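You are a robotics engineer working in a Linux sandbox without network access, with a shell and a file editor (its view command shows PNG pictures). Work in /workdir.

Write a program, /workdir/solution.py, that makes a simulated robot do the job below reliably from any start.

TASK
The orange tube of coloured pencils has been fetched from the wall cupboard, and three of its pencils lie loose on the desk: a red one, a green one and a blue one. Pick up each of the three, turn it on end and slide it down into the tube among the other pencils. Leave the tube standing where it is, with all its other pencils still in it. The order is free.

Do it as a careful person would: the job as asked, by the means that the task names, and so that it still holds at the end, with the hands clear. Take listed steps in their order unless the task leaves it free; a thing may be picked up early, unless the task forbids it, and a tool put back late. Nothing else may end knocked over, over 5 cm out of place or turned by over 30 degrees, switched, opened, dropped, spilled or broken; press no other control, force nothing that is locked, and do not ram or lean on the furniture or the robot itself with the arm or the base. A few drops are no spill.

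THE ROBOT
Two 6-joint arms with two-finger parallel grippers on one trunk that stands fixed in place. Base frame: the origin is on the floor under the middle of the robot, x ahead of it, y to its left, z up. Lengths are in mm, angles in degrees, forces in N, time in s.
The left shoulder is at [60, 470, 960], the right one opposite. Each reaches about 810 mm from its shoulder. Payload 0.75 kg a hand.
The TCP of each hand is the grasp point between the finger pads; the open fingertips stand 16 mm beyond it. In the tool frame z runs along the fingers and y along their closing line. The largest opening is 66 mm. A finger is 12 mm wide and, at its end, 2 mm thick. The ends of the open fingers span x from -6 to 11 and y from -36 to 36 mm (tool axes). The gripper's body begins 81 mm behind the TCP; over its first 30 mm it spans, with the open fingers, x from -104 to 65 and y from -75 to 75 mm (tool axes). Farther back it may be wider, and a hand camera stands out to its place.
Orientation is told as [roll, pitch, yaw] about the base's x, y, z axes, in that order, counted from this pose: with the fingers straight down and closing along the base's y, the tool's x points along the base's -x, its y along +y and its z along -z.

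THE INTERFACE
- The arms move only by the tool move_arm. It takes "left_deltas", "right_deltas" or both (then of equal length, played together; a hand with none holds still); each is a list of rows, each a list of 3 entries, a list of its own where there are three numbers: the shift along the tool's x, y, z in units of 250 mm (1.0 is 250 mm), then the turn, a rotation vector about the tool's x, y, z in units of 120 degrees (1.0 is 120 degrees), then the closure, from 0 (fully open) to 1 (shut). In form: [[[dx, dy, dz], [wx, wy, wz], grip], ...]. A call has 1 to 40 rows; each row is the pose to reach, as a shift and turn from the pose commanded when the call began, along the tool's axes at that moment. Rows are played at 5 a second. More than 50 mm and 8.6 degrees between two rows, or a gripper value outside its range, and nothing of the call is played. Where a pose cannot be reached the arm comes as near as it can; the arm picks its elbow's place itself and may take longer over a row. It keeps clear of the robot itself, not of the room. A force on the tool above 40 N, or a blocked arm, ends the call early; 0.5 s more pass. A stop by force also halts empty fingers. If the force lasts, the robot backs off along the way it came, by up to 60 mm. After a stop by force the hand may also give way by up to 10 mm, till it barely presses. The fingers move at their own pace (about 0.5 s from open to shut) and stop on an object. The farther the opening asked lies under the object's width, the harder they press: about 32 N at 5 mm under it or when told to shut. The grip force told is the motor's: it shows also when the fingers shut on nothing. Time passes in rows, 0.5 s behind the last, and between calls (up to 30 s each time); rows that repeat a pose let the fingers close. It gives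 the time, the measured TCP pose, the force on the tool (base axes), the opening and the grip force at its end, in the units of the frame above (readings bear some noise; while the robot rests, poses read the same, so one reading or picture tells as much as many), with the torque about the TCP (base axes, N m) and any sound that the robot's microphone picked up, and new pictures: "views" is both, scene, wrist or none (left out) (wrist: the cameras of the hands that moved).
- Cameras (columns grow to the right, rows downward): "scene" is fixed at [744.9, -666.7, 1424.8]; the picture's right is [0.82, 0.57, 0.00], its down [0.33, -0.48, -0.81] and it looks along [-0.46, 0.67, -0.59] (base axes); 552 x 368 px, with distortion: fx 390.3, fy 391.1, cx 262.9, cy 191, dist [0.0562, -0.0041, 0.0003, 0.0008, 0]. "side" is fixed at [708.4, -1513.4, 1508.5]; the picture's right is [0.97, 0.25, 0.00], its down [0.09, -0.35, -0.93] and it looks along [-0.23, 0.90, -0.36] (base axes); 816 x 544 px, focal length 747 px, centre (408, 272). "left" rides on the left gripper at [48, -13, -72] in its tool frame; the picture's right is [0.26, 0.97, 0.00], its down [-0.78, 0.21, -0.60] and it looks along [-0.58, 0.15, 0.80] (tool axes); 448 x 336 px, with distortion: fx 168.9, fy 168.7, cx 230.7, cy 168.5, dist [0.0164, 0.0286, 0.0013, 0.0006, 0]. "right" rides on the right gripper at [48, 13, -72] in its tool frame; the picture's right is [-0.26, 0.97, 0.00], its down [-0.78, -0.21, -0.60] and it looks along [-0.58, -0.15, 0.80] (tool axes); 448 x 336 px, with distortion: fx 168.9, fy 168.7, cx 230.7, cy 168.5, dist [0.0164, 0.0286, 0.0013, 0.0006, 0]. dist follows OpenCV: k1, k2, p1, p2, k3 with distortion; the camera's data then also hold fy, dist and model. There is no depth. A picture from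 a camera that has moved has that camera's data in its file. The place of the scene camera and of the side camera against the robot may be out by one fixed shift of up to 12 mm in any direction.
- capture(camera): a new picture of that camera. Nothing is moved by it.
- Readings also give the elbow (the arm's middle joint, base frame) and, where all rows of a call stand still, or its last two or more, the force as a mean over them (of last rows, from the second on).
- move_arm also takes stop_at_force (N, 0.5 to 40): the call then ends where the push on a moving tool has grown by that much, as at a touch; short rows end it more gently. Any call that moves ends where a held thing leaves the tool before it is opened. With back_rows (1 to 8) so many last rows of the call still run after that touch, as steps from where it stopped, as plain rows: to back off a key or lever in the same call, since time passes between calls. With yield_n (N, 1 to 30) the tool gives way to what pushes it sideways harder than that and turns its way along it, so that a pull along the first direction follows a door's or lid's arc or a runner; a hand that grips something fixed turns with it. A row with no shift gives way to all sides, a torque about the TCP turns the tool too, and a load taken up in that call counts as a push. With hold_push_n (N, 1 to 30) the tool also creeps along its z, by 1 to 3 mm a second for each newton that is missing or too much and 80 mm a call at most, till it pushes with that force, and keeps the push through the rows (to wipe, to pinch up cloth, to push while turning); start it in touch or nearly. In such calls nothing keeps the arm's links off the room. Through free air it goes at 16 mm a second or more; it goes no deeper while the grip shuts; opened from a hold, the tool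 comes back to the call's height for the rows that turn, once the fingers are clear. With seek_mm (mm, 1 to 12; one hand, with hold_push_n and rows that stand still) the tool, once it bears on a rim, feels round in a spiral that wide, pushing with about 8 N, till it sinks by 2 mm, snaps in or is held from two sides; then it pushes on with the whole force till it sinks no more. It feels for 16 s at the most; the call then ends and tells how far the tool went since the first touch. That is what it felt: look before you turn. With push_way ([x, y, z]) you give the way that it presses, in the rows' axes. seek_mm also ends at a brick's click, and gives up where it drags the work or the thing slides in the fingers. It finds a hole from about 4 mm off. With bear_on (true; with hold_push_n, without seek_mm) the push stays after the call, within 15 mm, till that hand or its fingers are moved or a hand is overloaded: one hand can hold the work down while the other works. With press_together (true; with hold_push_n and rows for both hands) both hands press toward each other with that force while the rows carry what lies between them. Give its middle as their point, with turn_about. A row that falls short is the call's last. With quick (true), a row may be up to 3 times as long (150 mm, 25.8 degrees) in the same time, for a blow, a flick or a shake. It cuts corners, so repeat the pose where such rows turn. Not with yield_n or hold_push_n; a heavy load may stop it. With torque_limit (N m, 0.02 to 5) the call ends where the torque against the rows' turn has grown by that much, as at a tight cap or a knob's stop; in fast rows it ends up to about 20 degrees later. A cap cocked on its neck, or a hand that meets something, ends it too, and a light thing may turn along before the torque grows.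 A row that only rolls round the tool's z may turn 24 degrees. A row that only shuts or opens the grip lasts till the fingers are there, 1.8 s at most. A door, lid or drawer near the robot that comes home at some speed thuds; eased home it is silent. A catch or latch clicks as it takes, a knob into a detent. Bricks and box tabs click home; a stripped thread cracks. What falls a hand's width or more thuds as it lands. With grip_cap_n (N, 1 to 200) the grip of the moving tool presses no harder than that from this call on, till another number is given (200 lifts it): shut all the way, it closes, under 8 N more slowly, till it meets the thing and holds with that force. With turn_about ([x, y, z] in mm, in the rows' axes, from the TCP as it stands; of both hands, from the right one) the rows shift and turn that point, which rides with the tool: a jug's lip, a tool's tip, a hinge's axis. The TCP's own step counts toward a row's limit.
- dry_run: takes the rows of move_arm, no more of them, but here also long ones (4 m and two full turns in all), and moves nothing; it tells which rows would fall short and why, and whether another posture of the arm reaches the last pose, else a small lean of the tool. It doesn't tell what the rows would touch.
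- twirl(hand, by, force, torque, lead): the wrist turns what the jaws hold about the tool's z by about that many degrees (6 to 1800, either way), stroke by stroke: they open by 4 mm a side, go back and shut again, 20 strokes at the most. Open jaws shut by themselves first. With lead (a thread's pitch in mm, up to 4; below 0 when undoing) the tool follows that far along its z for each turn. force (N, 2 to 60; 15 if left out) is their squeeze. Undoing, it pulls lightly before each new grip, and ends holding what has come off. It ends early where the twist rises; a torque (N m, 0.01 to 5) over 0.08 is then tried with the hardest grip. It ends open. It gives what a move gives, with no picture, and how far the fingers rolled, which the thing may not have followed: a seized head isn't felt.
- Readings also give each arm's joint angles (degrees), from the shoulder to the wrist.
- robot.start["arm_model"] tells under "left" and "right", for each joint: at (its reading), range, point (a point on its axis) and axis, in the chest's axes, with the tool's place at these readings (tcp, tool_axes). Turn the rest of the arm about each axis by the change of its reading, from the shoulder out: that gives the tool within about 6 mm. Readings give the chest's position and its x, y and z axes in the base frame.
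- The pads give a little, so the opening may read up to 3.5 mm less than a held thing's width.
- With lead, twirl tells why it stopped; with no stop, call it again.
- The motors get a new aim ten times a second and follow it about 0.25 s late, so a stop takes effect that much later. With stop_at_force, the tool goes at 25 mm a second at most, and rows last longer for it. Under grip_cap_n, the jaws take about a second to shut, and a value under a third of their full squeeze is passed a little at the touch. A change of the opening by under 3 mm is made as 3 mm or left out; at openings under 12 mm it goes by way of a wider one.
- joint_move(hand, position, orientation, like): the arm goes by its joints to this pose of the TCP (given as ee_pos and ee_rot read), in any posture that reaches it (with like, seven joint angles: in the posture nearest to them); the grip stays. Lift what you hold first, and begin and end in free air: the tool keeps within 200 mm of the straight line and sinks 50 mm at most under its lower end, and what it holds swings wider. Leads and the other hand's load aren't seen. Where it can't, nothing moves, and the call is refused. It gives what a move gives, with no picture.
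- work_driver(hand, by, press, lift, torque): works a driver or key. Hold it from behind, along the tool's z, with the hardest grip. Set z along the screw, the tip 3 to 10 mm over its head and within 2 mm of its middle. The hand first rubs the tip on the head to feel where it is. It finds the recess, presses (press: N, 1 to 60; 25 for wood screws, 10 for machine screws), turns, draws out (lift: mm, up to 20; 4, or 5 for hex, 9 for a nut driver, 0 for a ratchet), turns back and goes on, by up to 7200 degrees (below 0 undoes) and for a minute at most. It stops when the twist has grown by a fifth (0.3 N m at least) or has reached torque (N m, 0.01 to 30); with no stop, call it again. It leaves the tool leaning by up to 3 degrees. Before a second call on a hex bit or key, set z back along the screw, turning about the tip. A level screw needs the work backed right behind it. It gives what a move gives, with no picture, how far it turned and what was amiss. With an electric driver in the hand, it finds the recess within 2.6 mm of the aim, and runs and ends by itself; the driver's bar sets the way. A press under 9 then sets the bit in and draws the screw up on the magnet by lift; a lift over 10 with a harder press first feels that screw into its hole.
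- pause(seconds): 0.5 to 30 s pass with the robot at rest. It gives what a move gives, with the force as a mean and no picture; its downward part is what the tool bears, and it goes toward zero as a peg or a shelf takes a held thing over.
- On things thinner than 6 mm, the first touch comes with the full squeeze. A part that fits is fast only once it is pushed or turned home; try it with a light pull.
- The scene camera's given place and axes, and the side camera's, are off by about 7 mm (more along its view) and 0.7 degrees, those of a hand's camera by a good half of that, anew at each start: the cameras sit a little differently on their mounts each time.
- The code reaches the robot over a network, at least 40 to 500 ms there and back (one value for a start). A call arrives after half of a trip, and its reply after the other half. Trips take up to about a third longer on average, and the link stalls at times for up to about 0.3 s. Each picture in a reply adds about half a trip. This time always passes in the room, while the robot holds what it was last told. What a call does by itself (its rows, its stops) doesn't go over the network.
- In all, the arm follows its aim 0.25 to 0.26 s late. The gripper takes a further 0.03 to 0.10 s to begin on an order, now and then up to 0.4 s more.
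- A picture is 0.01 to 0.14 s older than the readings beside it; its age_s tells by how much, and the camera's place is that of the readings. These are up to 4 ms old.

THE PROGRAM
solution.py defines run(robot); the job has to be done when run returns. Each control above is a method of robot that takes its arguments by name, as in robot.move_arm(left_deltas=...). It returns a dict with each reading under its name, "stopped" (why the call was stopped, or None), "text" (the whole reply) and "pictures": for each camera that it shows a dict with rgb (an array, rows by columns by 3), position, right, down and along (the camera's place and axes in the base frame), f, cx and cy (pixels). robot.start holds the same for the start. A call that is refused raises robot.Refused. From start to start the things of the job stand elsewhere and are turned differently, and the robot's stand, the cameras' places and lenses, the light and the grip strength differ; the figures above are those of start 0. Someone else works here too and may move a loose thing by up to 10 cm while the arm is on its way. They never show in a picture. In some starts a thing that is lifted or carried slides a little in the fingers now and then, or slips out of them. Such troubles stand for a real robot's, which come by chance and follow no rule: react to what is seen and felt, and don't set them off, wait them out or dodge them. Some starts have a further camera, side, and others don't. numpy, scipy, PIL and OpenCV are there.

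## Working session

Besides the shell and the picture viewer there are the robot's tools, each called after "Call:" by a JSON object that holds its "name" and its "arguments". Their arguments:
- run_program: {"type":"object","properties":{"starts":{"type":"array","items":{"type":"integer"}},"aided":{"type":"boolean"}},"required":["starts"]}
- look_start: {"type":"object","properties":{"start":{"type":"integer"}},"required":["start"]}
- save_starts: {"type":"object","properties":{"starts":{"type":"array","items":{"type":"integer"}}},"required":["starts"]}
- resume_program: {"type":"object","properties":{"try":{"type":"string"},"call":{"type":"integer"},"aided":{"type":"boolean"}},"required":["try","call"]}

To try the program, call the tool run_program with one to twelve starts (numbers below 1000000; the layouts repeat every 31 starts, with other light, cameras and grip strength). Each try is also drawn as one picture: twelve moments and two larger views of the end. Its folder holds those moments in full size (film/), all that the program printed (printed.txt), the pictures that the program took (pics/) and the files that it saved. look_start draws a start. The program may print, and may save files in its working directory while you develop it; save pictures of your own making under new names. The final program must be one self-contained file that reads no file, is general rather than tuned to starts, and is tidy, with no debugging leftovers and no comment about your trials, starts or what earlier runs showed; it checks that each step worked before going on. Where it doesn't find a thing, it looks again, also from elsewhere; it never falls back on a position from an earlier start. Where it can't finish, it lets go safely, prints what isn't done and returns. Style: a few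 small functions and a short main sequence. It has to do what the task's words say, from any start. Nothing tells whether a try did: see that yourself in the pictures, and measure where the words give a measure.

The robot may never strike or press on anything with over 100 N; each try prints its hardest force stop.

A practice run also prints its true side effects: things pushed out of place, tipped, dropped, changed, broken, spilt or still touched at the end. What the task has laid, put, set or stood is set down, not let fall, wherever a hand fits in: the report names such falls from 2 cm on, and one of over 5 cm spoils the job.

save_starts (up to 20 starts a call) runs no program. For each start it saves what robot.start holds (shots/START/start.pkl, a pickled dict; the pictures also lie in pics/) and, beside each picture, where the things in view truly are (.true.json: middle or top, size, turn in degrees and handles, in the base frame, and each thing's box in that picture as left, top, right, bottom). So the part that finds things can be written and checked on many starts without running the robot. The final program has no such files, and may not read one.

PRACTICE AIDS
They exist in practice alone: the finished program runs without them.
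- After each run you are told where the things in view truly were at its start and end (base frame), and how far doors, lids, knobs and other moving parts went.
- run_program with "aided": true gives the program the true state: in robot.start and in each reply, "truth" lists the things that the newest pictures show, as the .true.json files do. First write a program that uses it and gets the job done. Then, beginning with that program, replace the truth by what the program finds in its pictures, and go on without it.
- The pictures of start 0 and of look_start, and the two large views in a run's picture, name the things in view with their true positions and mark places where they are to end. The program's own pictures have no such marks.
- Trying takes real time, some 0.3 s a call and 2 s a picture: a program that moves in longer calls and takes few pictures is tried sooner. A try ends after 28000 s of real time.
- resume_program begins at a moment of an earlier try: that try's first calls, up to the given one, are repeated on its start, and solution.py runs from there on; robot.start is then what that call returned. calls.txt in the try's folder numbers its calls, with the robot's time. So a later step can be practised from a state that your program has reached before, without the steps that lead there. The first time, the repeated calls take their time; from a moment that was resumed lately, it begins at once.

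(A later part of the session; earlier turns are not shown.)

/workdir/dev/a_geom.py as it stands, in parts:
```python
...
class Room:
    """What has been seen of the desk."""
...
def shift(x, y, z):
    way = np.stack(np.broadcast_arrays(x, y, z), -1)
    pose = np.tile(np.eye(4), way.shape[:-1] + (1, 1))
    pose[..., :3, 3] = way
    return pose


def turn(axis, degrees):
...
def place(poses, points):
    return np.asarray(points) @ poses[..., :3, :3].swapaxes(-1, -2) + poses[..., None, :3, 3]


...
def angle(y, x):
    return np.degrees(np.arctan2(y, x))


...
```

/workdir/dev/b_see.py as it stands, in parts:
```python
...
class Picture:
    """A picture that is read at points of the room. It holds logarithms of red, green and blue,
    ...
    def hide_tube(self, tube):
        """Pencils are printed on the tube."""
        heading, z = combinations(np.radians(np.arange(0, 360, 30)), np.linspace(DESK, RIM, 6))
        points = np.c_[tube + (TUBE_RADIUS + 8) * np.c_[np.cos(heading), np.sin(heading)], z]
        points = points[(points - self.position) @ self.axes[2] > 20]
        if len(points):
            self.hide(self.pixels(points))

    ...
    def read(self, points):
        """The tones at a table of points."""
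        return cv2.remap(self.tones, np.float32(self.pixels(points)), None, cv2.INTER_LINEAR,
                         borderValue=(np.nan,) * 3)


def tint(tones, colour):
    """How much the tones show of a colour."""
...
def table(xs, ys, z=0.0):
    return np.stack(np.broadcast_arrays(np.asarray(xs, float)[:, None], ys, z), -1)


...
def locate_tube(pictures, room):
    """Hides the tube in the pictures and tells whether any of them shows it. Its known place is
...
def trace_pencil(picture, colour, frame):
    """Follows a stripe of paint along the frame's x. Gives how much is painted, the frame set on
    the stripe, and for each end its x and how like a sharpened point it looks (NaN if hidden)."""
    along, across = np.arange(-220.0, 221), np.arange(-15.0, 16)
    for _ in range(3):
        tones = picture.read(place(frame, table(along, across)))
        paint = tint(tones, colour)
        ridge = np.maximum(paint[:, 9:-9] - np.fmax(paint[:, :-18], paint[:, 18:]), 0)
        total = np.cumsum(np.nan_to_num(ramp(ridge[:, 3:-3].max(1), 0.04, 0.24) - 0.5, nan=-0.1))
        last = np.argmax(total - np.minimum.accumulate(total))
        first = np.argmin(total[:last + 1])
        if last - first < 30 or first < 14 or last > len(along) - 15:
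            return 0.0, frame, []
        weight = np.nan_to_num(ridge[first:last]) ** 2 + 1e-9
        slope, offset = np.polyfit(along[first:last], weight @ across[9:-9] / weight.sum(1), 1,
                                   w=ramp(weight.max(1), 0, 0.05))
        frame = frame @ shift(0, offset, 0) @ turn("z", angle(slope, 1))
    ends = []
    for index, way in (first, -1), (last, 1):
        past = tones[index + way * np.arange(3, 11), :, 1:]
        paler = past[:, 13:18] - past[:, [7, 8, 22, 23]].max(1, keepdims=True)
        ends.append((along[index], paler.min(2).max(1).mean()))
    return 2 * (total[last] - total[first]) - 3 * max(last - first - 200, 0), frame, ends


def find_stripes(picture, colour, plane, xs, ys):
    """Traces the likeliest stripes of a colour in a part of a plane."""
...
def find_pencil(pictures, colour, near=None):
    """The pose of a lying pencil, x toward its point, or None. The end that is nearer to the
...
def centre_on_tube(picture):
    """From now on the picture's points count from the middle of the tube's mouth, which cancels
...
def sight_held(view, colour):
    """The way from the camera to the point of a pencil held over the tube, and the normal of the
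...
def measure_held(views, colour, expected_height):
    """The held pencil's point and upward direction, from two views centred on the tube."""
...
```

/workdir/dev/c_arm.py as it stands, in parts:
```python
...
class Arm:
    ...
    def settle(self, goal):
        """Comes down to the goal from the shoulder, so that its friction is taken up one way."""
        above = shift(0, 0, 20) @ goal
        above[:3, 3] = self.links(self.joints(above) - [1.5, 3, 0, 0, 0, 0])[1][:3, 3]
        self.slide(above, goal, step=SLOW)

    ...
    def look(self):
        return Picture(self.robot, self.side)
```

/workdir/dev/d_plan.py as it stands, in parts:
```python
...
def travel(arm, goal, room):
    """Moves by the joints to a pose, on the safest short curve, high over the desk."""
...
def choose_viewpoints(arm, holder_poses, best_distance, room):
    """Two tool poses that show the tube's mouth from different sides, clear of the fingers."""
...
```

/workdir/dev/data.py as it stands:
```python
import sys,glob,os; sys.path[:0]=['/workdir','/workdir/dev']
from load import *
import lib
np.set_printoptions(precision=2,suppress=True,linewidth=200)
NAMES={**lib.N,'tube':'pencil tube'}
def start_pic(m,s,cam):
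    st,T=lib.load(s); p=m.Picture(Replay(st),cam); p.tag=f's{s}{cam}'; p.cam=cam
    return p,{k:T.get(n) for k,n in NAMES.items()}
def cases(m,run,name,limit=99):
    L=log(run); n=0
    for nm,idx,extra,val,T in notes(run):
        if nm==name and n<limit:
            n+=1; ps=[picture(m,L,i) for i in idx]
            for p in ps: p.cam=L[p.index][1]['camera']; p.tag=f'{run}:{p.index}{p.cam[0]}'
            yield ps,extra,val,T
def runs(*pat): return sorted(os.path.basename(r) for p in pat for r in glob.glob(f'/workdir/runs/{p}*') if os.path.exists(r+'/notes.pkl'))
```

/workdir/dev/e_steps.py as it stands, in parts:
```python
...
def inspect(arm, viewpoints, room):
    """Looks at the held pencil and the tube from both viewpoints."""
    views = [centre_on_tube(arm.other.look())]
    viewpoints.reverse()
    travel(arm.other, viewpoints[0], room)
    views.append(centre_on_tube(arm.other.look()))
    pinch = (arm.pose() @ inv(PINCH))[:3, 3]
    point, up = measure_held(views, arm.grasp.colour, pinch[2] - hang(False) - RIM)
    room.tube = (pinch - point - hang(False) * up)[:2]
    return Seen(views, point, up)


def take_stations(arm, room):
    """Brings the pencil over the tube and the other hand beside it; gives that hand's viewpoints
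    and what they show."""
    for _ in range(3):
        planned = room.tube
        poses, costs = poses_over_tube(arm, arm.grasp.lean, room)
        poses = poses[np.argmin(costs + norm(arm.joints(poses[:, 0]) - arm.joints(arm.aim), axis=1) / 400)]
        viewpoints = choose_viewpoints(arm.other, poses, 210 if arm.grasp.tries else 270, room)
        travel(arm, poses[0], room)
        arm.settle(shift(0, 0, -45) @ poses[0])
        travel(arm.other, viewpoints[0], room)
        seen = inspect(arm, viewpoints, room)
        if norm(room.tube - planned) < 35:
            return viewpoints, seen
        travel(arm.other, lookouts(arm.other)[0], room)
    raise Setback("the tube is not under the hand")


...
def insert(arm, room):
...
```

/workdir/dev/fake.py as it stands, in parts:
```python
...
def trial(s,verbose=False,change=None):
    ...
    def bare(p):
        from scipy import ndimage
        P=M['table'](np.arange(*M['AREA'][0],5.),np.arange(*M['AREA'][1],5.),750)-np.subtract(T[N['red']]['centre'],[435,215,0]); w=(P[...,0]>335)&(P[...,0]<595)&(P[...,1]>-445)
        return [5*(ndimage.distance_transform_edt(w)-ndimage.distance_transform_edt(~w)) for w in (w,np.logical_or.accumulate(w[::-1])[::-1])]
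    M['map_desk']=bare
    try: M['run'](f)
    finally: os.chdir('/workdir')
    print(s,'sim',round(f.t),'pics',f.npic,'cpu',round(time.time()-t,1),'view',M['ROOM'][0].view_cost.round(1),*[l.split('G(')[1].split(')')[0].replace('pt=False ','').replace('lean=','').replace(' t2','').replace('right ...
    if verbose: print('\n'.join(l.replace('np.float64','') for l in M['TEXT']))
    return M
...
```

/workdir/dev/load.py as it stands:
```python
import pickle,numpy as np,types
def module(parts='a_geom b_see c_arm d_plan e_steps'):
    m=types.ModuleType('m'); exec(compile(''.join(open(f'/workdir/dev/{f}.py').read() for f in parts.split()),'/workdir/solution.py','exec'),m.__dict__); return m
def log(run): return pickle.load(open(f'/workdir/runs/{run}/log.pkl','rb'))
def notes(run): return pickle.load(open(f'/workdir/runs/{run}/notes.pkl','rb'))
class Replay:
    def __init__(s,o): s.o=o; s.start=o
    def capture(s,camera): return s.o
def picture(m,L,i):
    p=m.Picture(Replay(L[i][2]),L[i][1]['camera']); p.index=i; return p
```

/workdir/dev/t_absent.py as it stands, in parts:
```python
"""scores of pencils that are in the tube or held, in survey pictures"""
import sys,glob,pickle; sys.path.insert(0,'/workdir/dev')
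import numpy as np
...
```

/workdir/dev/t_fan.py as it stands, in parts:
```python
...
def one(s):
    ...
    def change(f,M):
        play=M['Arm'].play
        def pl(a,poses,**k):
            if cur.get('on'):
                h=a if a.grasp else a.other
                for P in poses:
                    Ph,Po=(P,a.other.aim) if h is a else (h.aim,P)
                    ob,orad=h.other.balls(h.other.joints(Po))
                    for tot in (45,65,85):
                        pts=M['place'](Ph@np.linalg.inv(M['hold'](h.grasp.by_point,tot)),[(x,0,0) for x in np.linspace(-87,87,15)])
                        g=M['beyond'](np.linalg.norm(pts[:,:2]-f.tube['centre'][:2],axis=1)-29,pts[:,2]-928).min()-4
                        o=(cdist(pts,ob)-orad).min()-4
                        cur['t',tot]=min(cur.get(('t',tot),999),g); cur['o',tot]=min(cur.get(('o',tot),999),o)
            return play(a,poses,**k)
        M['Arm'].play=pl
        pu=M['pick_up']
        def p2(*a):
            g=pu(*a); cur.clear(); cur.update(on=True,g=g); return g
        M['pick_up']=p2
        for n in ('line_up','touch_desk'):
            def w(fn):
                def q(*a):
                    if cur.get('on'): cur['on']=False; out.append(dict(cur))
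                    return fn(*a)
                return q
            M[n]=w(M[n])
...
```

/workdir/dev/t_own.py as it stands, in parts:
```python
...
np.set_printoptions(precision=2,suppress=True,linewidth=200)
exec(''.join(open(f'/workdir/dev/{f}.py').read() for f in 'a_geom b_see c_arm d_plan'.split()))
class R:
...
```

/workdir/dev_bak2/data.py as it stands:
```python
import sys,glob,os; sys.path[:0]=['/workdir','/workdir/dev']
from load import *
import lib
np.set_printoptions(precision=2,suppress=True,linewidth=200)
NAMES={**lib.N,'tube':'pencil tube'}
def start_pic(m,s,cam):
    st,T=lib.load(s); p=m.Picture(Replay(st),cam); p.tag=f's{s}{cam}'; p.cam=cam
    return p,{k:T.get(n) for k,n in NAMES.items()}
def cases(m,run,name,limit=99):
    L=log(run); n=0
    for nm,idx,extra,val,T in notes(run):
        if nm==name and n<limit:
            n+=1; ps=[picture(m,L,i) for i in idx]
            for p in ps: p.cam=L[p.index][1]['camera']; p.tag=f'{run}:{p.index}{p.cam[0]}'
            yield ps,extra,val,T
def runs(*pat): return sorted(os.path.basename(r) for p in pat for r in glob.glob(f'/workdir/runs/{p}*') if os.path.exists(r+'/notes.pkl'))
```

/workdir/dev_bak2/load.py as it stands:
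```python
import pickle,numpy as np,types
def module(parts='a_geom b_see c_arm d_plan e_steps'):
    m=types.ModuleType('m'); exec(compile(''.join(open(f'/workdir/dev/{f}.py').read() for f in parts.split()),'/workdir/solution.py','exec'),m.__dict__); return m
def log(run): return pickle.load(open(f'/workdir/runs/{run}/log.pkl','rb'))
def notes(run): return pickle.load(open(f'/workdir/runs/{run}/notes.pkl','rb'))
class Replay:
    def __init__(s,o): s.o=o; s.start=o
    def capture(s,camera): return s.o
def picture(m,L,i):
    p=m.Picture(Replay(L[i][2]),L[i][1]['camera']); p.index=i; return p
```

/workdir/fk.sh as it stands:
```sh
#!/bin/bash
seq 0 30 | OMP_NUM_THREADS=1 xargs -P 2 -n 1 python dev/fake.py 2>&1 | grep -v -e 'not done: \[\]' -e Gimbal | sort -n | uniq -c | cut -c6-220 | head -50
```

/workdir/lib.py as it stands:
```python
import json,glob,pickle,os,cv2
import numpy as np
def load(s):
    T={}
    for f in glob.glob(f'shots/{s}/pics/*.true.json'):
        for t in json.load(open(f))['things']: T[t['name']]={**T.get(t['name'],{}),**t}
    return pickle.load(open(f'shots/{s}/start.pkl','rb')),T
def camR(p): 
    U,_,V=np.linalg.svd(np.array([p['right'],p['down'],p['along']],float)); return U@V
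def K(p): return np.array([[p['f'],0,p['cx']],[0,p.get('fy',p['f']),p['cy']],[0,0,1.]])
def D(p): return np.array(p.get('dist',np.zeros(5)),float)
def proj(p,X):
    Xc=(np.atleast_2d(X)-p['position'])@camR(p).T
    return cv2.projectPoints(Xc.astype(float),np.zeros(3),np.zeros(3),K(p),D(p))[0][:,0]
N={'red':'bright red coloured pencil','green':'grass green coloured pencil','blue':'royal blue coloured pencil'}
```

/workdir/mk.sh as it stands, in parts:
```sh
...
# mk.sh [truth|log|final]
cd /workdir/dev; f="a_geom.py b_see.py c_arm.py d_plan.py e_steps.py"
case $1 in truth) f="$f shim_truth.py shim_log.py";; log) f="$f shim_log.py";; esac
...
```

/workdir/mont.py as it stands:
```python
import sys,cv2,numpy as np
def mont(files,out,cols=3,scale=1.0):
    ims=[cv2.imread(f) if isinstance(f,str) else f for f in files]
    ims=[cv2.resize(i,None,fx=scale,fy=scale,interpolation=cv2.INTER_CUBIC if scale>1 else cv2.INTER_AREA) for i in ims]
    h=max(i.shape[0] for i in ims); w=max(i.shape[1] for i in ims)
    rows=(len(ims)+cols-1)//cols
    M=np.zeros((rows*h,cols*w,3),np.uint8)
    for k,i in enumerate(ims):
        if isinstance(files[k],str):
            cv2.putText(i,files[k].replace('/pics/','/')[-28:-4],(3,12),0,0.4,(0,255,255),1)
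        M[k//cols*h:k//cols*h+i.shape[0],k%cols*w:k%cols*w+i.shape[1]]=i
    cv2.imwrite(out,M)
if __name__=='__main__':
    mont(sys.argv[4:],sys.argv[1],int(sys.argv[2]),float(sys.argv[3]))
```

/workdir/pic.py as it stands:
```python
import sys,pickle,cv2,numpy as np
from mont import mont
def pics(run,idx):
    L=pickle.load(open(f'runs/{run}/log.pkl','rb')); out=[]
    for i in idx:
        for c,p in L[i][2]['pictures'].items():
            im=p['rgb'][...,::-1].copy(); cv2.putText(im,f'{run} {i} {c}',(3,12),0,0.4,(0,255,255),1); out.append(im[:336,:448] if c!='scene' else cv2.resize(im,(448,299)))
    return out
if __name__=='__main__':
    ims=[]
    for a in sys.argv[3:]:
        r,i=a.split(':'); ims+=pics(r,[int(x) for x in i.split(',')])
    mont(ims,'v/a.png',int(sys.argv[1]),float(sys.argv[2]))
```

```bash
cd /workdir && cat ln.sh; for r in 015_start99 014_start118 013_start4; do echo == $r; n=$(grep -n "choose_spot" runs/$r/trace.txt | head -1 | cut -d: -f1); [ -n "$n" ] && sed -n "$((n-3)),$((n+14))p" runs/$r/trace.txt | sed 's/np.float64//g' | cut -c1-190; cat runs/$r/printed.txt | head -5; done
```

```text
#!/bin/bash
# ln.sh RUN fromline toline [w]
sed -n $2,$3p runs/$1/trace.txt | sed "s/ capture {'camera': '\(.\)[a-z]*'}/\1/" | awk '/^[0-9]+[slr]$/{c=c" "$0;next}{if(c!="")printf "[%s ] ",c; c=""; print}' | grep -v -e 'survey  None' -e 'pick_up  G' | sed 's/  */ /g;s/, /,/g;s/stopped in row.*err/STOP err/;s/ cpu [0-9.]*//;s/\.0,/,/g;s/\.0\]/]/g;s/ rows//' | cut -c1-${4:-170}
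== 015_start99
    find_pencil red None   cpu 0.02 TRUE [457.0, -5.0, 840.0] 171
    find_pencil green <[ 473.7 -149.5  753.5] hd -90>   cpu 0.04 TRUE [485.0, -154.0, 753.0] 90
    survey  None   cpu 0.30
    choose_spot  <[ 385.  -261.5  765.5] hd 90>   cpu 0.10
103 t 200.3 r 19 rows  [386.3, -257.9, 973.5] [0.3, 0.9, -89.5] F [0.8, 0.4, 6.6] w 5.4   err [1.3 3.6 8. ] 1.1deg q [ 33  18  86   1  74 122]
104 t 202.5 r 6 rows  [388.9, -258.5, 807.9] [0.3, 0.5, -89.7] F [2.5, 1.6, 6.6] w 5.4   err [3.9 3.  7.4] 0.7deg q [ 33  34  99   0  46 122]
105 t 204.4 r 5 rows  [384.5, -261.0, 782.1] [0.2, -0.1, -89.7] F [0.5, 2.1, 6.5] w 5.4   err [3.5 3.5 8. ] 0.9deg q [ 33  37 101   0  42 123]
106 t 206.8 r 14 rows 8 [385.4, -260.6, 769.0] [0.5, 0.2, -89.8] F [-0.2, -0.6, 0.3] w 5.4 stopped in row 8 (right hand): the force on the tool changed by as much as was asked; the   err [ 4
107 t 207.8 r 1 rows  [386.6, -259.7, 768.9] [0.8, 0.4, -89.8] F [-4.3, -2.4, 12.1] w 5.4   err [1.2 0.9 7.9] 0.4deg q [ 33  39 101   0  39 123]
108 t 209.3 r 2 rows  [386.8, -259.6, 766.0] [0.8, 0.4, -89.8] F [-2.5, -1.5, 6.3] w 21.8   err [1.4 1.  5. ] 0.4deg q [ 33  39 101   0  39 123]
109 t 211.6 r 7 rows  [384.0, -260.4, 958.8] [-0.9, -0.6, -89.7] F [1.1, 1.8, -8.2] w 21.8   err [ -1.4   0.2 -11.4] 1.6deg q [ 33  20  88   0  74 123]
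    let_go  None   cpu 0.01
    lay_down  None   cpu 0.19
110 t 212.7 l 1 rows  [300.6, 299.6, 1155.5] [-23.8, -16.5, -8.6] F [2.1, 0.5, -6.1] w 66.0   err [ 0.6 -0.4 -4.5] 0.8deg q [-22 -14  90 -19  83 -12]
111 t 216.6 r 15 rows  [303.7, -298.9, 1158.9] [23.9, -16.8, 8.2] F [9.5, 5.9, 6.4] w 66.0   err [ 3.7  1.1 -1.1] 0.6deg q [ 22 -13  89  19  83  12]
112 capture {'camera': 'scene'}
113 capture {'camera': 'left'}
114 capture {'camera': 'right'}
the right arm was stopped on its way
the blue pencil is not seen over the tube
the blue pencil is not seen over the tube
the blue pencil is not where it was
no pencil is in sight and within reach
== 014_start118
184 t 350.4 r 2 rows  [479.5, -166.0, 765.7] [0.5, -19.5, 90.0] F [1.8, 0.4, -0.4] w 6.3   err [-0.4  0.   0. ] 0.2deg q [ 29  54  74  25  45 -77]
185 t 352.5 r 7 rows  [479.3, -165.1, 949.5] [1.9, -19.0, 90.1] F [-1.6, -0.8, -8.3] w 6.3   err [ -2.8  -1.  -15.3] 2.1deg q [ 29  39  62  18  72 -66]
    pick_up  G(5.3 right green pt=True lean=20 t0)   cpu 0.69
    choose_spot  <[ 413.3 -149.   764.8] hd -60>   cpu 0.14
186 t 354.8 r 7 rows  [414.8, -149.1, 975.0] [-1.5, -20.1, 120.8] F [1.8, 1.1, 3.0] w 6.3   err [ 1.5 -0.1 10.2] 1.4deg q [ 34  34  67  20  78 -91]
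187 t 356.6 r 6 rows  [415.7, -148.3, 809.4] [-0.6, -20.0, 120.5] F [4.6, 1.3, 4.9] w 5.5   err [2.4 0.7 9.6] 0.6deg q [  34   47   78   24   56 -100]
188 t 358.4 r 5 rows  [413.1, -149.2, 779.8] [0.0, -19.8, 119.8] F [1.3, -0.3, 5.3] w 5.5   err [2.3 0.6 8.6] 0.6deg q [  34   50   79   25   52 -102]
189 t 360.6 r 14 rows 8 [413.1, -148.1, 768.2] [-0.3, -20.0, 120.0] F [8.1, 4.0, 1.2] w 5.5 stopped in row 8 (right hand): the force on the tool changed by as much as was asked; the   err [ 
190 t 362.3 r 2 rows  [413.3, -148.0, 768.2] [-0.4, -20.0, 120.0] F [5.2, 1.8, 0.1] w 21.5   err [0.2 0.1 0. ] 0.1deg q [  34   51   79   26   51 -103]
191 t 364.4 r 7 rows  [411.2, -148.6, 955.5] [1.0, -19.8, 119.8] F [-1.0, 0.1, -8.0] w 21.5   err [ -1.9  -0.5 -15.1] 1.3deg q [ 34  35  67  20  77 -90]
    let_go  None   cpu 0.01
    lay_down  None   cpu 0.22
192 t 365.4 l 1 rows  [301.9, 299.3, 1157.0] [-24.0, -16.8, -8.2] F [1.2, 0.2, -3.3] w 65.5   err [ 1.9 -0.7 -3. ] 0.5deg q [-22 -14  89 -19  83 -12]
193 t 369.1 r 15 rows  [301.1, -299.1, 1161.0] [24.4, -17.8, 8.5] F [9.1, 5.2, 6.8] w 65.7   err [1.1 0.9 1. ] 0.6deg q [ 22 -14  89  20  82  11]
194 capture {'camera': 'scene'}
195 capture {'camera': 'left'}
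196 capture {'camera': 'right'}
    locate_tube tube True [507.2  31.2] [2.6, 2.8, 2.2] cpu 0.18 TRUE [502.0, 45.0, 833.0] 0
the red pencil does not go in
== 013_start4
90 t 139.5 r 2 rows  [403.6, -215.5, 770.8] [-0.5, -38.4, -91.9] F [-3.8, -3.9, 1.0] w 6.3   err [0.1 0.  0.1] 0.1deg q [ 47  62  63 -24  86 148]
91 t 141.5 r 7 rows  [405.1, -215.4, 949.3] [-1.8, -39.1, -90.7] F [-0.8, 0.7, -6.9] w 6.3   err [ -0.9  -0.8 -13.7] 1.8deg q [ 47  47  55 -25 108 137]
    pick_up  G(3.5 right blue pt=False lean=38 t0)   cpu 0.67
    choose_spot  <[410.1  62.6 763. ] hd -150>   cpu 0.11
92 t 146.0 r 18 rows  [408.8, 62.5, 970.5] [0.0, -38.5, 30.1] F [1.0, 1.7, 5.2] w 5.7   err [-1.3 -0.1  7.5] 0.5deg q [ 63  49  48 -25  52  43]
93 t 147.8 r 6 rows  [410.4, 63.8, 805.3] [-0.1, -38.6, 30.4] F [-0.1, 4.0, 5.3] w 5.7   err [0.3 1.2 7.3] 0.7deg q [ 63  61  58 -38  33  60]
94 t 149.6 r 5 rows  [408.5, 60.3, 775.3] [-0.6, -37.3, 30.5] F [-6.8, -10.5, 6.1] w 5.7   err [-1.3 -1.   3.7] 0.7deg q [ 63  64  58 -39  32  62]
95 t 151.3 r 14 rows 8 [410.2, 60.4, 768.5] [-0.6, -37.4, 30.5] F [-1.2, -1.2, -0.2] w 5.7 stopped in row 5 (right hand): the force on the tool changed by as much as was asked; the   err [ 0
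96 t 152.6 r 2 rows  [409.3, 60.1, 768.0] [-0.3, -37.1, 30.4] F [-2.4, -1.5, -1.0] w 21.6   err [-0.9 -0.3 -0.5] 0.4deg q [ 62  65  58 -39  31  62]
97 t 154.7 r 7 rows  [410.0, 58.8, 950.2] [-1.6, -35.6, 30.7] F [0.8, 0.5, -8.1] w 21.6   err [ -0.2  -1.6 -20.4] 2.0deg q [ 62  51  47 -24  54  42]
    lay_down  None   cpu 0.18
98 t 155.8 l 1 rows  [301.7, 299.4, 1158.0] [-23.7, -16.7, -8.6] F [6.5, -4.5, 6.1] w 65.9   err [ 1.7 -0.6 -2. ] 0.7deg q [-22 -14  89 -19  83 -12]
99 t 159.0 r 12 rows  [302.6, -302.2, 1162.2] [24.6, -16.9, 7.6] F [8.7, 5.6, 7.7] w 65.7   err [ 2.6 -2.2  2.2] 0.9deg q [ 21 -14  89  20  83  12]
100 capture {'camera': 'scene'}
101 capture {'camera': 'left'}
102 capture {'camera': 'right'}
    locate_tube tube True [354.6 208.7] [3.1, 1.8, 3.4] cpu 0.17 TRUE [359.0, 208.0, 833.0] 0
    find_pencil green <[ 483.4 -150.5  753.5] hd -90>   cpu 0.07 TRUE [485.0, -154.0, 753.0] 90
the left arm was stopped on its way
the left arm was stopped on its way
the right arm was stopped on its way
not done: []
```

```bash
cd /workdir && sed "s/for n in ('line_up','touch_desk')/for n in ('inspect','touch_desk')/" dev/t_fan.py > dev/t_fan2.py; seq 0 30 | OMP_NUM_THREADS=1 xargs -P 2 -n 1 python dev/t_fan2.py 2>&1 | grep -v Gimbal | sort -n | sed 's/ t \[[^]]*\]//g' | tr '\n' ' ' | cut -c1-2000; cat dev/t_held.py
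```

```text
0 b o 56 | r o 56 | g* o 397 | g o 56 | 1 r o 10 | b o -4 | g o -5 | 2 r o 56 | b o 20 | g o 0 | 3 r o 140 | g* o 280 | g o 56 | b* o 388 | b o 56 | 4 r o 27 | g* o 272 | g o 49 | b* o 408 | b o 24 | 5 r o 71 | g* o 176 | g o 80 | b* o 396 | b o 80 | 6 b o 44 | r o 44 | g* o 408 | g o 9 | 7 b o 63 | r o 63 | g* o 382 | g o 63 | 8 r o 124 | g* o 272 | g o 99 | b* o 388 | b o 82 | 9 b o 56 | r o 56 | g* o 412 | g o 56 | 10 r o 2 | b o -5 | g* o 397 | g o -5 | 11 r o -18 | b o -1 | g o -1 | 12 r o 2 | b o -4 | g* o 386 | g o -7 | 13 b o 46 | r o 46 | g* o 382 | g o 46 | 14 r o 24 | b o -3 | g* o 349 | g o -6 | 15 r o -18 | b o -1 | g* o 386 | g o -1 | 16 r o 56 | b o -4 | g* o 338 | g o -2 | 17 r o 44 | b o 46 | g* o 387 | g o 46 | 18 r o -17 | b o 49 | g* o 341 | g o 34 | 19 r o 36 | b* o 248 | b o 53 | g* o 336 | g o 36 | 20 r o 56 | b o 3 | g* o 341 | g o 11 | 21 b o 13 | r o -12 | g* o 456 | g o 21 | 22 b o 22 | r o 0 | g o 32 | 23 b o 43 | r o -4 | g* o 456 | g o 54 | 24 r o 56 | b o 23 | g* o 341 | g o 24 | 25 r o 20 | b o 56 | g* o 315 | g o 56 | 26 r o -18 | b o -1 | g* o 397 | g o -1 | 27 b o -17 | r o -17 | g* o 394 | g o -8 | 28 r o 23 | g* o 243 | g o 1 | b* o 279 | b o 2 | 29 r o 35 | b o 49 | g* o 341 | g o 49 | 30 r o 110 | g* o 220 | g o 67 | b* o 343 | b o 58 | 
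from data import *
import cv2
from mont import mont
m=module(); ims=[]
for r in runs(*sys.argv[2:]):
    E=[]
    for ps,e,v,T in cases(m,r,'measure_held',int(sys.argv[1])):
        c=e[1]; P=T[c]
        if np.linalg.norm(np.subtract(P['centre'],T['tube']['centre'])[:2])>45: continue
        def show(p,txt):
            im=p.data['rgb'][:190,:,::-1].copy(); cv2.putText(im,f'{p.tag} {txt}',(3,185),0,.5,(0,255,255),1); ims.append(im)
        S=[]
        for p in ps:
            try: m.centre_on_tube(p); S.append((p.position,*m.sight_held(p,c)))
            except m.Setback as x: show(p,str(x))
        if len(S)<2: continue
        cams,rays,n=map(np.array,zip(*S))
        t=((cams[::-1]-cams)*n[::-1]).sum(1)/(rays*n[::-1]).sum(1); ends=cams+rays*t[:,None]; up=np.cross(*n); up=m.unit(up*up[2])
        z=P['foot_top_z'][0]-916; arm=(e[0]@m.inv(m.PINCH))[2,3]-155*up[2]-916
        mid=ends[0]+up*(P['centre'][2]-916-ends[0,2])/up[2]
        E.append([*(ends[:,2]-z),arm-z,*(mid[:2]-np.subtract(P['centre'],T['tube']['centre'])[:2])])
        for p,d in zip(ps,E[-1]):
            if abs(d-4)>8: show(p,f'{d:.0f}')
    if E: E=np.array(E); print(r,len(E),'med',np.median(E,0).round(1),'min',E.min(0).round(),'max',E.max(0).round())
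print(len(ims))
if ims: mont(ims[::max(1,-(-len(ims)//12))],'/workdir/v/a.png',3,1.0)
```

```bash
cd /workdir && (python dev/t_absent.py 013 014 > /tmp/a1.txt 2>&1 & python dev/t_absent.py 015 012 > /tmp/a2.txt 2>&1; wait); cat /tmp/a1.txt /tmp/a2.txt | grep -v -i -e warn -e return | cut -c1-170
```

```text
013_start0 absent (8) | present min ['g188', 'g189', 'g195']
013_start30 absent (9) | present min ['g185', 'g185', 'g186']
013_start4 absent (9) | present min ['b0', 'b149', 'g153']
013_start5 absent (10) | present min ['g157', 'b178', 'b192']
013_start8 absent (8) | present min ['g186', 'g187', 'g187']
013_start9 absent (8) | present min ['g181', 'g183', 'g183']
014_start100 absent (8) | present min ['g181', 'g181', 'g192']
014_start103 absent (10) | present min ['g179', 'g180', 'g181']
014_start104 absent (6) | present min ['g184', 'g186', 'g186']
014_start105 absent b66 (10) | present min ['g185', 'g190', 'g192']
014_start111 absent (11) | present min ['g182', 'g190', 'g191']
014_start112 absent (9) | present min ['g183', 'g185', 'g185']
014_start118 absent (8) | present min ['g182', 'g186', 'g187']
014_start121 absent (10) | present min ['b92', 'b145', 'g180']
014_start94 absent b63 b67 (7) | present min ['g190', 'g191', 'r192']
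014_start96 absent (9) | present min ['g113', 'g115', 'g116']
014_start98 absent (8) | present min ['g186', 'g188', 'g188']
014_start99 absent (18) | present min ['g169', 'g172', 'g173']
012_start0 absent (15) | present min ['g191', 'g192', 'g194']
012_start2 absent (8) | present min ['g190', 'g193', 'g194']
012_start23 absent (8) | present min ['g173', 'g173', 'g174']
012_start4 absent (10) | present min ['r158', 'g159', 'g161']
012_start5 absent (0) | present min ['g168', 'b186', 'b189']
012_start8 absent (2) | present min ['b136', 'g185', 'g185']
015_start111 absent (8) | present min ['g185', 'g188', 'g190']
015_start118 absent (17) | present min ['g181', 'g182', 'g182']
015_start137 absent (14) | present min ['g164', 'g169', 'g172']
015_start139 absent (8) | present min ['g181', 'g184', 'g186']
015_start141 absent (8) | present min ['g195', 'g196', 'r201']
015_start144 absent (8) | present min ['g190', 'r197', 'g198']
015_start146 absent (6) | present min ['g180', 'g189', 'g191']
015_start150 absent (8) | present min ['g166', 'g167', 'g178']
015_start153 absent (8) | present min ['g193', 'g196', 'g196']
015_start99 absent b146@156 b134@180 b133@224 b148@232 b149@237 b144@242 b136@247 b131@252 b111@257 b98@262 (42) | present min ['g171', 'g171', 'g172']
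```

```bash
cd /workdir && python pic.py 3 1.0 015_start99:156,157,158
```

```text
(no output)
```

View /workdir/v/a.png

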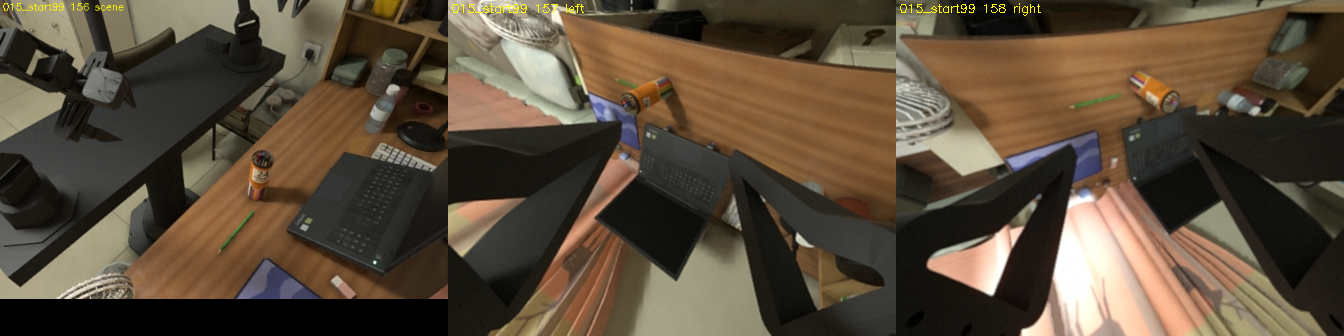

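```bash
cd /workdir && cp -r dev dev_bak3 && ls dev && python - <<'E'
import sys; sys.path.insert(0,'/workdir/dev'); from sub import *
sub('b_see.py','''        paint = tint(tones, colour)
        ridge = np.maximum(paint[:, 9:-9] - np.fmax(paint[:, :-18], paint[:, 18:]), 0)
''','''        paint = tint(tones, colour)
        sides = paint[:, :-18], paint[:, 18:]       # unlike sides mean an edge rather than a stripe
        ridge = np.maximum(paint[:, 9:-9] - 2 * np.fmax(*sides) + np.fmin(*sides), 0)
''')
E
(python dev/t_absent.py 013 014 > /tmp/a1.txt 2>&1 & python dev/t_absent.py 015 012 > /tmp/a2.txt 2>&1; wait); cat /tmp/a1.txt /tmp/a2.txt | grep -v -i -e warn -e return | cut -c1-170
```

```text
a_geom.py
b_see.py
c_arm.py
d_plan.py
data.py
e_steps.py
fake.py
load.py
shim_log.py
shim_truth.py
sub.py
t_absent.py
t_cover.py
t_droop.py
t_fan.py
t_fan2.py
t_fit.py
t_fit2.py
t_fit3.py
t_gap.py
t_held.py
t_lag.py
t_loc.py
t_map.py
t_map2.py
t_moved.py
t_nudge.py
t_own.py
t_prof.py
t_reach.py
t_see.py
t_tops.py
t_tube.py
013_start0 absent (8) | present min ['g188', 'g189', 'g195']
013_start30 absent (9) | present min ['g185', 'g185', 'g186']
013_start4 absent (9) | present min ['b0', 'b149', 'g153']
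013_start5 absent (10) | present min ['g157', 'b178', 'b192']
013_start8 absent (8) | present min ['g186', 'g187', 'g187']
013_start9 absent (8) | present min ['g181', 'g183', 'g183']
014_start100 absent (8) | present min ['g181', 'g181', 'g192']
014_start103 absent (10) | present min ['g179', 'g180', 'g181']
014_start104 absent (6) | present min ['g184', 'g186', 'g186']
014_start105 absent b66 (10) | present min ['g185', 'g190', 'g192']
014_start111 absent (11) | present min ['g182', 'g190', 'g191']
014_start112 absent (9) | present min ['g183', 'g185', 'g185']
014_start118 absent (8) | present min ['g182', 'g186', 'g187']
014_start121 absent (10) | present min ['b92', 'b145', 'g180']
014_start94 absent b63 b67 (7) | present min ['g190', 'g191', 'r192']
014_start96 absent (9) | present min ['g113', 'g115', 'g116']
014_start98 absent (8) | present min ['g186', 'g188', 'g188']
014_start99 absent (18) | present min ['g169', 'g172', 'g173']
012_start0 absent (15) | present min ['g191', 'g192', 'g194']
012_start2 absent (8) | present min ['g190', 'g193', 'g194']
012_start23 absent (8) | present min ['g173', 'g173', 'g174']
012_start4 absent (10) | present min ['r158', 'g159', 'g161']
012_start5 absent (0) | present min ['g168', 'b186', 'b189']
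012_start8 absent (2) | present min ['b136', 'g185', 'g185']
015_start111 absent (8) | present min ['g185', 'g188', 'g190']
015_start118 absent (17) | present min ['g181', 'g182', 'g182']
015_start137 absent (14) | present min ['g164', 'g169', 'g172']
015_start139 absent (8) | present min ['g181', 'g184', 'g186']
015_start141 absent (8) | present min ['g195', 'g196', 'r201']
015_start144 absent (8) | present min ['g190', 'r197', 'g198']
015_start146 absent (6) | present min ['g180', 'g189', 'g191']
015_start150 absent (8) | present min ['g166', 'g167', 'g178']
015_start153 absent (8) | present min ['g193', 'g196', 'g196']
015_start99 absent b146@156 b134@180 b133@224 b148@232 b149@237 b144@242 b136@247 b131@252 b111@257 b98@262 (42) | present min ['g171', 'g171', 'g172']Traceback (most recent call last):
  File "<stdin>", line 2, in <module>
  File "/workdir/dev/sub.py", line 4, in sub
    f='/workdir/dev/'+f+'.py'; s=open(f).read(); assert s.count(a)==1,(s.count(a),a); open(f,'w').write(s.replace(a,b))
                                 ~~~~^^^
FileNotFoundError: [Errno 2] No such file or directory: '/workdir/dev/b_see.py.py'
```

```bash
cd /workdir && cat dev/data.py && cat > dev/t_false.py <<'E'
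import sys,glob,pickle,cv2; sys.path.insert(0,'/workdir/dev')
import numpy as np
np.set_printoptions(precision=2,suppress=True,linewidth=200)
exec(''.join(open(f'/workdir/dev/{f}.py').read() for f in 'a_geom b_see'.split()))
class R:
    def __init__(s,o): s.o=o
    def capture(s,camera): return s.o
L=pickle.load(open(f'/workdir/runs/{sys.argv[1]}/log.pkl','rb')); col=sys.argv[2]; ims=[]
for i in map(int,sys.argv[3:]):
    P=Picture(R(L[i][2]),L[i][1]['camera'])
    S=sorted(find_stripes(P,col,shift(0,0,LYING),*AREA),key=lambda s:-s[0])[:1]
    for l,f,e in S:
        print(i,P.camera,round(l),f[:3,3],round(angle(f[1,0],f[0,0])),np.array(e).ravel())
        t=P.read(place(f,table(np.arange(-220.,221),np.arange(-30.,31))))
        print(np.nanmedian(tint(t,col)[int(e[0][0])+220:int(e[1][0])+220,15:-15:2],0))
        ims.append(cv2.resize(np.uint8(np.nan_to_num(np.exp(t)-6)).swapaxes(0,1),None,fx=2,fy=2))
if ims: cv2.imwrite('/workdir/v/a.png',np.vstack(ims)[...,::-1])
E
python dev/t_false.py 015_start99 blue 156 157 158 232 233 234
```

```text
import sys,glob,os; sys.path[:0]=['/workdir','/workdir/dev']
from load import *
import lib
np.set_printoptions(precision=2,suppress=True,linewidth=200)
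NAMES={**lib.N,'tube':'pencil tube'}
def start_pic(m,s,cam):
    st,T=lib.load(s); p=m.Picture(Replay(st),cam); p.tag=f's{s}{cam}'; p.cam=cam
    return p,{k:T.get(n) for k,n in NAMES.items()}
def cases(m,run,name,limit=99):
    L=log(run); n=0
    for nm,idx,extra,val,T in notes(run):
        if nm==name and n<limit:
            n+=1; ps=[picture(m,L,i) for i in idx]
            for p in ps: p.cam=L[p.index][1]['camera']; p.tag=f'{run}:{p.index}{p.cam[0]}'
            yield ps,extra,val,T
def runs(*pat): return sorted(os.path.basename(r) for p in pat for r in glob.glob(f'/workdir/runs/{p}*') if os.path.exists(r+'/notes.pkl'))
157 left 146 [ 649.93 -108.37  753.5 ] 174 [-97.    -0.05  52.      nan]
[-0.05 -0.05 -0.05 -0.01  0.08  0.19  0.26  0.31  0.33  0.34  0.35  0.36  0.38  0.45   nan   nan]
233 left 146 [ 674.16 -110.99  753.5 ] 174 [-75.    -0.06  76.      nan]
[-0.05 -0.05 -0.05 -0.03  0.08  0.18  0.25  0.3   0.34  0.34  0.36  0.37  0.45  0.45   nan   nan]/workdir/dev/t_false.py:15: RuntimeWarning: All-NaN slice encountered
  print(np.nanmedian(tint(t,col)[int(e[0][0])+220:int(e[1][0])+220,15:-15:2],0))
```

View /workdir/v/a.png

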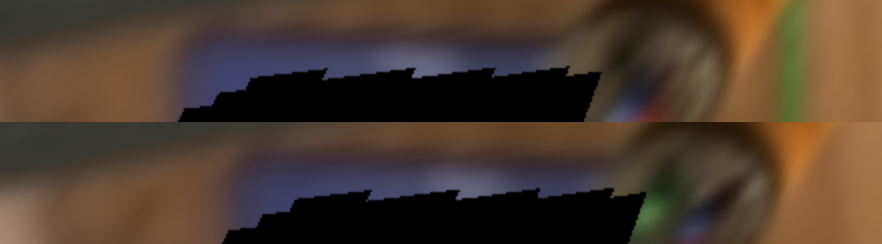

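```bash
cd /workdir && cat > dev/t_same.py <<'E'
"""compare find_pencil / measure_held now with what the run found, and with the truth"""
from data import *
import warnings; warnings.simplefilter('ignore')
m=module(); n=0
for r in runs(*sys.argv[1:]):
    for ps,e,v,T in cases(m,r,'find_pencil'):
        c,tube,near=e
        if near is None and T[c]['centre'][2]>760 and v is None: continue
        room=m.Room(); room.tube=tube
        if near is None: m.locate_tube(ps,room)
        else: ps[0].hide_tube(tube)
        p=m.find_pencil(ps,c,near); n+=1
        d=lambda q: None if q is None else (q[:2,3]-T[c]['centre'][:2]).round()
        if (p is None)!=(v is None) or p is not None and (np.linalg.norm(p[:3,3]-v[:3,3])>(3 if near is not None else 25) or p[:3,0]@v[:3,0]<0.99):
            print(ps[-1].tag,c,'near' if near is not None else '','was',d(v),'now',d(p),round(ps[-1].score))
    for ps,e,v,T in cases(m,r,'measure_held',4):
        if v is None: continue
        try: w=m.measure_held([m.centre_on_tube(p) for p in ps],e[1],v[0][2]); n+=1
        except m.Setback as x: print(ps[0].tag,x); continue
        if np.linalg.norm(w[0]-v[0])>4: print(ps[0].tag,v[0],w[0])
print(n)
E
python - <<'E'
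import sys; sys.path.insert(0,'/workdir/dev'); from sub import *
sub('b_see','np.fmax(paint[:, :-18], paint[:, 18:])','np.maximum(paint[:, :-18], paint[:, 18:])')
E
(python dev/t_same.py 014 > /tmp/a1.txt 2>&1 & python dev/t_same.py 015 > /tmp/a2.txt 2>&1; wait); cat /tmp/a1.txt /tmp/a2.txt | cut -c1-170 | head -70
```

```text
014_start111:72l [-18.43   7.46  60.14] [-15.27  11.1   60.14]
014_start118:18r the red pencil is not seen over the tube
014_start99:5r red  was [-16.  15.] now [19. 40.] 187
014_start99:25r green  was [-14. -35.] now [-11.   5.] 174
014_start99:39r green  was [-14. -32.] now [-11.   5.] 172
014_start99:50r green  was [-14. -35.] now [-11.   5.] 173
014_start99:105r green  was [-14. -34.] now [-11.   5.] 174
014_start99:20r [-20.17  35.31  48.83] [-21.16  31.03  53.83]
014_start99:65r the red pencil is not seen over the tube
302
015_start139:132r green near was [ 8. -4.] now [ 8. 18.] 107
015_start141:62l [-21.73   9.39  43.56] [-22.64  13.59  43.6 ]
015_start144:110l [ 8.24  6.21 49.11] [ 8.42  0.96 49.11]
015_start99:158r blue  was [ 199. -107.] now None 0
015_start99:182r blue  was [ 200. -109.] now None 0
015_start99:226r blue  was [ 204. -109.] now None 0
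015_start99:234r blue  was [ 206. -110.] now None 0
015_start99:239r blue  was [ 207. -110.] now None 0
015_start99:244r blue  was [ 208. -111.] now None 0
015_start99:249r blue  was [ 209. -111.] now None 0
015_start99:254r blue  was [ 208. -111.] now None 0
015_start99:259r blue  was [ 208. -112.] now None 0
344
```

```bash
cd /workdir && python pic.py 3 1.0 014_start118:18,20 014_start99:65,67 015_start139:132
```

```text
(no output)
```

View /workdir/v/a.png

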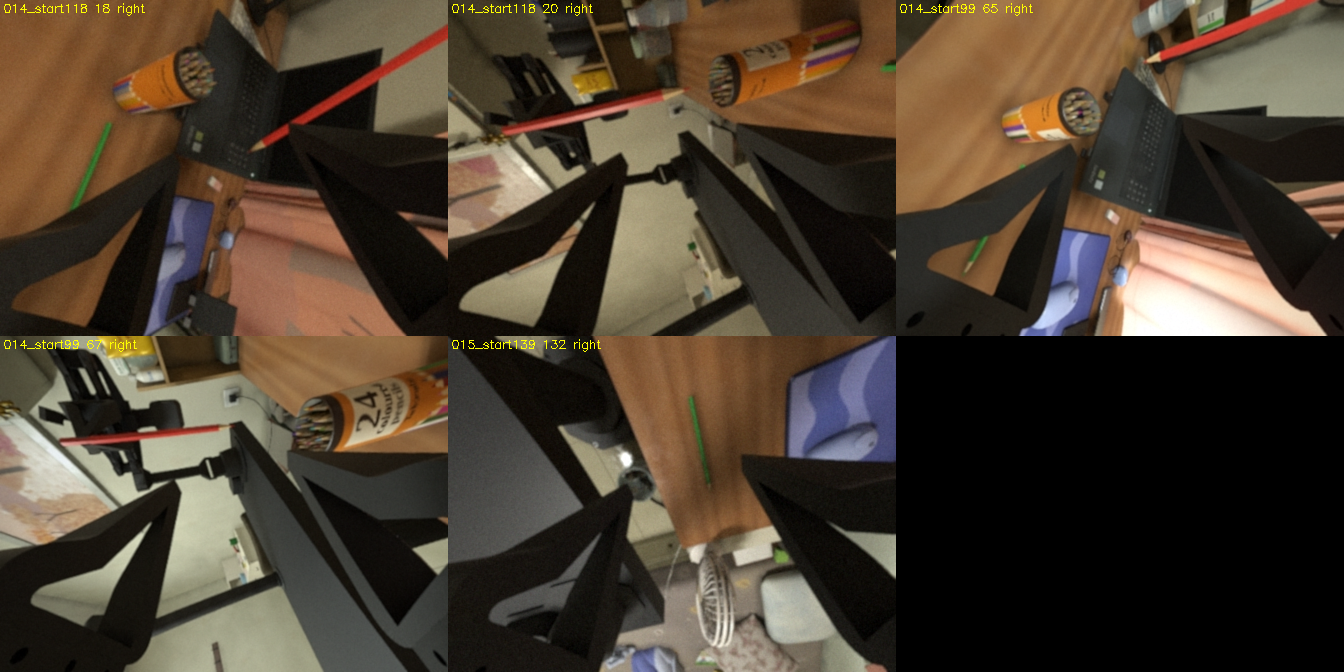

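```bash
cd /workdir && python - <<'E'
import sys; sys.path.insert(0,'/workdir/dev'); from sub import *
sub('b_see','''        ridge = np.maximum(paint[:, 9:-9] - np.maximum(paint[:, :-18], paint[:, 18:]), 0)
''','''        ground = ndimage.minimum_filter1d(np.nan_to_num(paint, nan=9), 9, axis=1)
        ridge = np.maximum(paint[:, 9:-9] - np.maximum(ground[:, 4:-14], ground[:, 14:-4]), 0)
''')
E
(python dev/t_same.py 014 > /tmp/a1.txt 2>&1 & python dev/t_same.py 015 > /tmp/a2.txt 2>&1; wait); cat /tmp/a1.txt /tmp/a2.txt | cut -c1-170 | head -70
```

```text
014_start111:72l [-18.43   7.46  60.14] [-15.28  11.11  60.14]
014_start99:5r red  was [-16.  15.] now [19. 40.] 187
014_start99:25r green  was [-14. -35.] now [-11.   5.] 174
014_start99:39r green  was [-14. -32.] now [-11.   5.] 172
014_start99:50r green  was [-14. -35.] now [-11.   5.] 173
014_start99:105r green  was [-14. -34.] now [-11.   5.] 174
014_start99:20r [-20.17  35.31  48.83] [-21.09  31.17  54.97]
014_start99:65r [-7.31 50.03 52.28] [-3.63 55.18 52.28]
304
015_start141:62l [-21.73   9.39  43.56] [-22.24  13.49  43.56]
015_start144:110l [ 8.24  6.21 49.11] [ 8.37  0.97 49.11]
015_start99:158r blue  was [ 199. -107.] now None 0
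015_start99:182r blue  was [ 200. -109.] now None 0
015_start99:226r blue  was [ 204. -109.] now None 0
015_start99:234r blue  was [ 206. -110.] now None 0
015_start99:239r blue  was [ 207. -110.] now None 0
015_start99:244r blue  was [ 208. -111.] now None 0
015_start99:249r blue  was [ 209. -111.] now None 0
015_start99:254r blue  was [ 208. -111.] now None 0
015_start99:259r blue  was [ 208. -112.] now None 0
344
```

```bash
cd /workdir && ./fk.sh | awk '{print $1":"$9}' | tr '\n' ' '; echo; python - <<'E'
import sys; sys.path.insert(0,'/workdir/dev'); from sub import *
sub('e_steps','''        viewpoints = choose_viewpoints(arm.other, poses, 210 if arm.grasp.tries else 270, room)
        travel(arm, poses[0], room)
        arm.settle(shift(0, 0, -45) @ poses[0])
''','''        over = shift(0, 0, -45) @ poses[0]
        swung = over @ inv(PINCH) @ turn("y", np.array([40, 60, 80]) - arm.grasp.lean) @ PINCH
        viewpoints = choose_viewpoints(arm.other, [*poses, *swung], 210 if arm.grasp.tries else 270, room)
        travel(arm, poses[0], room)
        arm.settle(over)
''')
sub('e_steps','''    views = [centre_on_tube(arm.other.look())]
    viewpoints.reverse()
''','''    views = [centre_on_tube(arm.other.look())]
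    sight_held(views[0], arm.grasp.colour)      # one that has swung in the fingers would bar the way
    viewpoints.reverse()
''')
E
./fk.sh | awk '{print $1":"$9}' | tr '\n' ' '; echo; seq 0 30 | OMP_NUM_THREADS=1 xargs -P 2 -n 1 python dev/t_fan2.py 2>&1 | grep -v Gimbal | sort -n | sed 's/ t \[[^]]*\]//g;s/ [gb]\* o [0-9]* |//g;s/ [rgb] o//g;s/ |//g' | tr '\n' '|' | cut -c1-2000
```

```text
1:view 1:view 1:view 1:view 1:view 1:view 1:view 1:view 1:view 1:view 1:view 1:view 1:view 1:view 1:view 1:view 1:view 1:view 1:view 1:view 1:view 1:view 1:view 1:view 1:view 1:view 1:view 1:view 1:view 1:view 1:view 
1:view 31:been 31:been 30:been 28:the 06:the 1:view 1:view 1:view 1:view 1:view 1:view 1:view 1:view 1:view 1:view 1:view 1:view 1:view 1:view 1:view 1:view 1:view 1:view 1:view 1:view 1:view 1:view 1:view 1:view 1:view 1:view 1:view 1:view 1:view 1:view 
0 96 96 96 90 96 96 96|1 98 66 50 83 82 100 99|2 79 79 103 81 82 84 83|3 140 135 135 135 135 135 135|4 76 100 100 100 100 100 100|5 103 103 103 103 103 103 103|6 85 107 92 77 85 101 113|7 96 96 96 89 96 69 96|8 124 99 82 82 99 82 99|9 96 83 96 96 96 96 96|10 77 79 37 85 73 75 69|11 66 85 87 85 87 60 85 87|12 98 68 51 85 84 102 90|13 82 82 82 82 82 82 82|14 27 55 49 43 60 51 46|15 67 67 67 67 67 67 67|16 67 66 91 69 70 71 71|17 85 85 85 85 85 85 85|18 1 7 5 3 5 5 9|19 72 85 96 85 85 85 85|20 68 67 106 69 66 72 72|21 52 58 77 64 65 46 29|22 74 82 79 75 66 101 53|23 57 57 57 57 57 57 67|24 73 78 98 75 77 78 77|25 82 101 101 82 82 82 101|26 95 80 39 86 75 51 61|27 93 93 93 91 93 93 84|28 76 88 88 88 88 88 88|29 118 112 118 105 113 106 115|30 110 85 82 85 85 85 85|
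```

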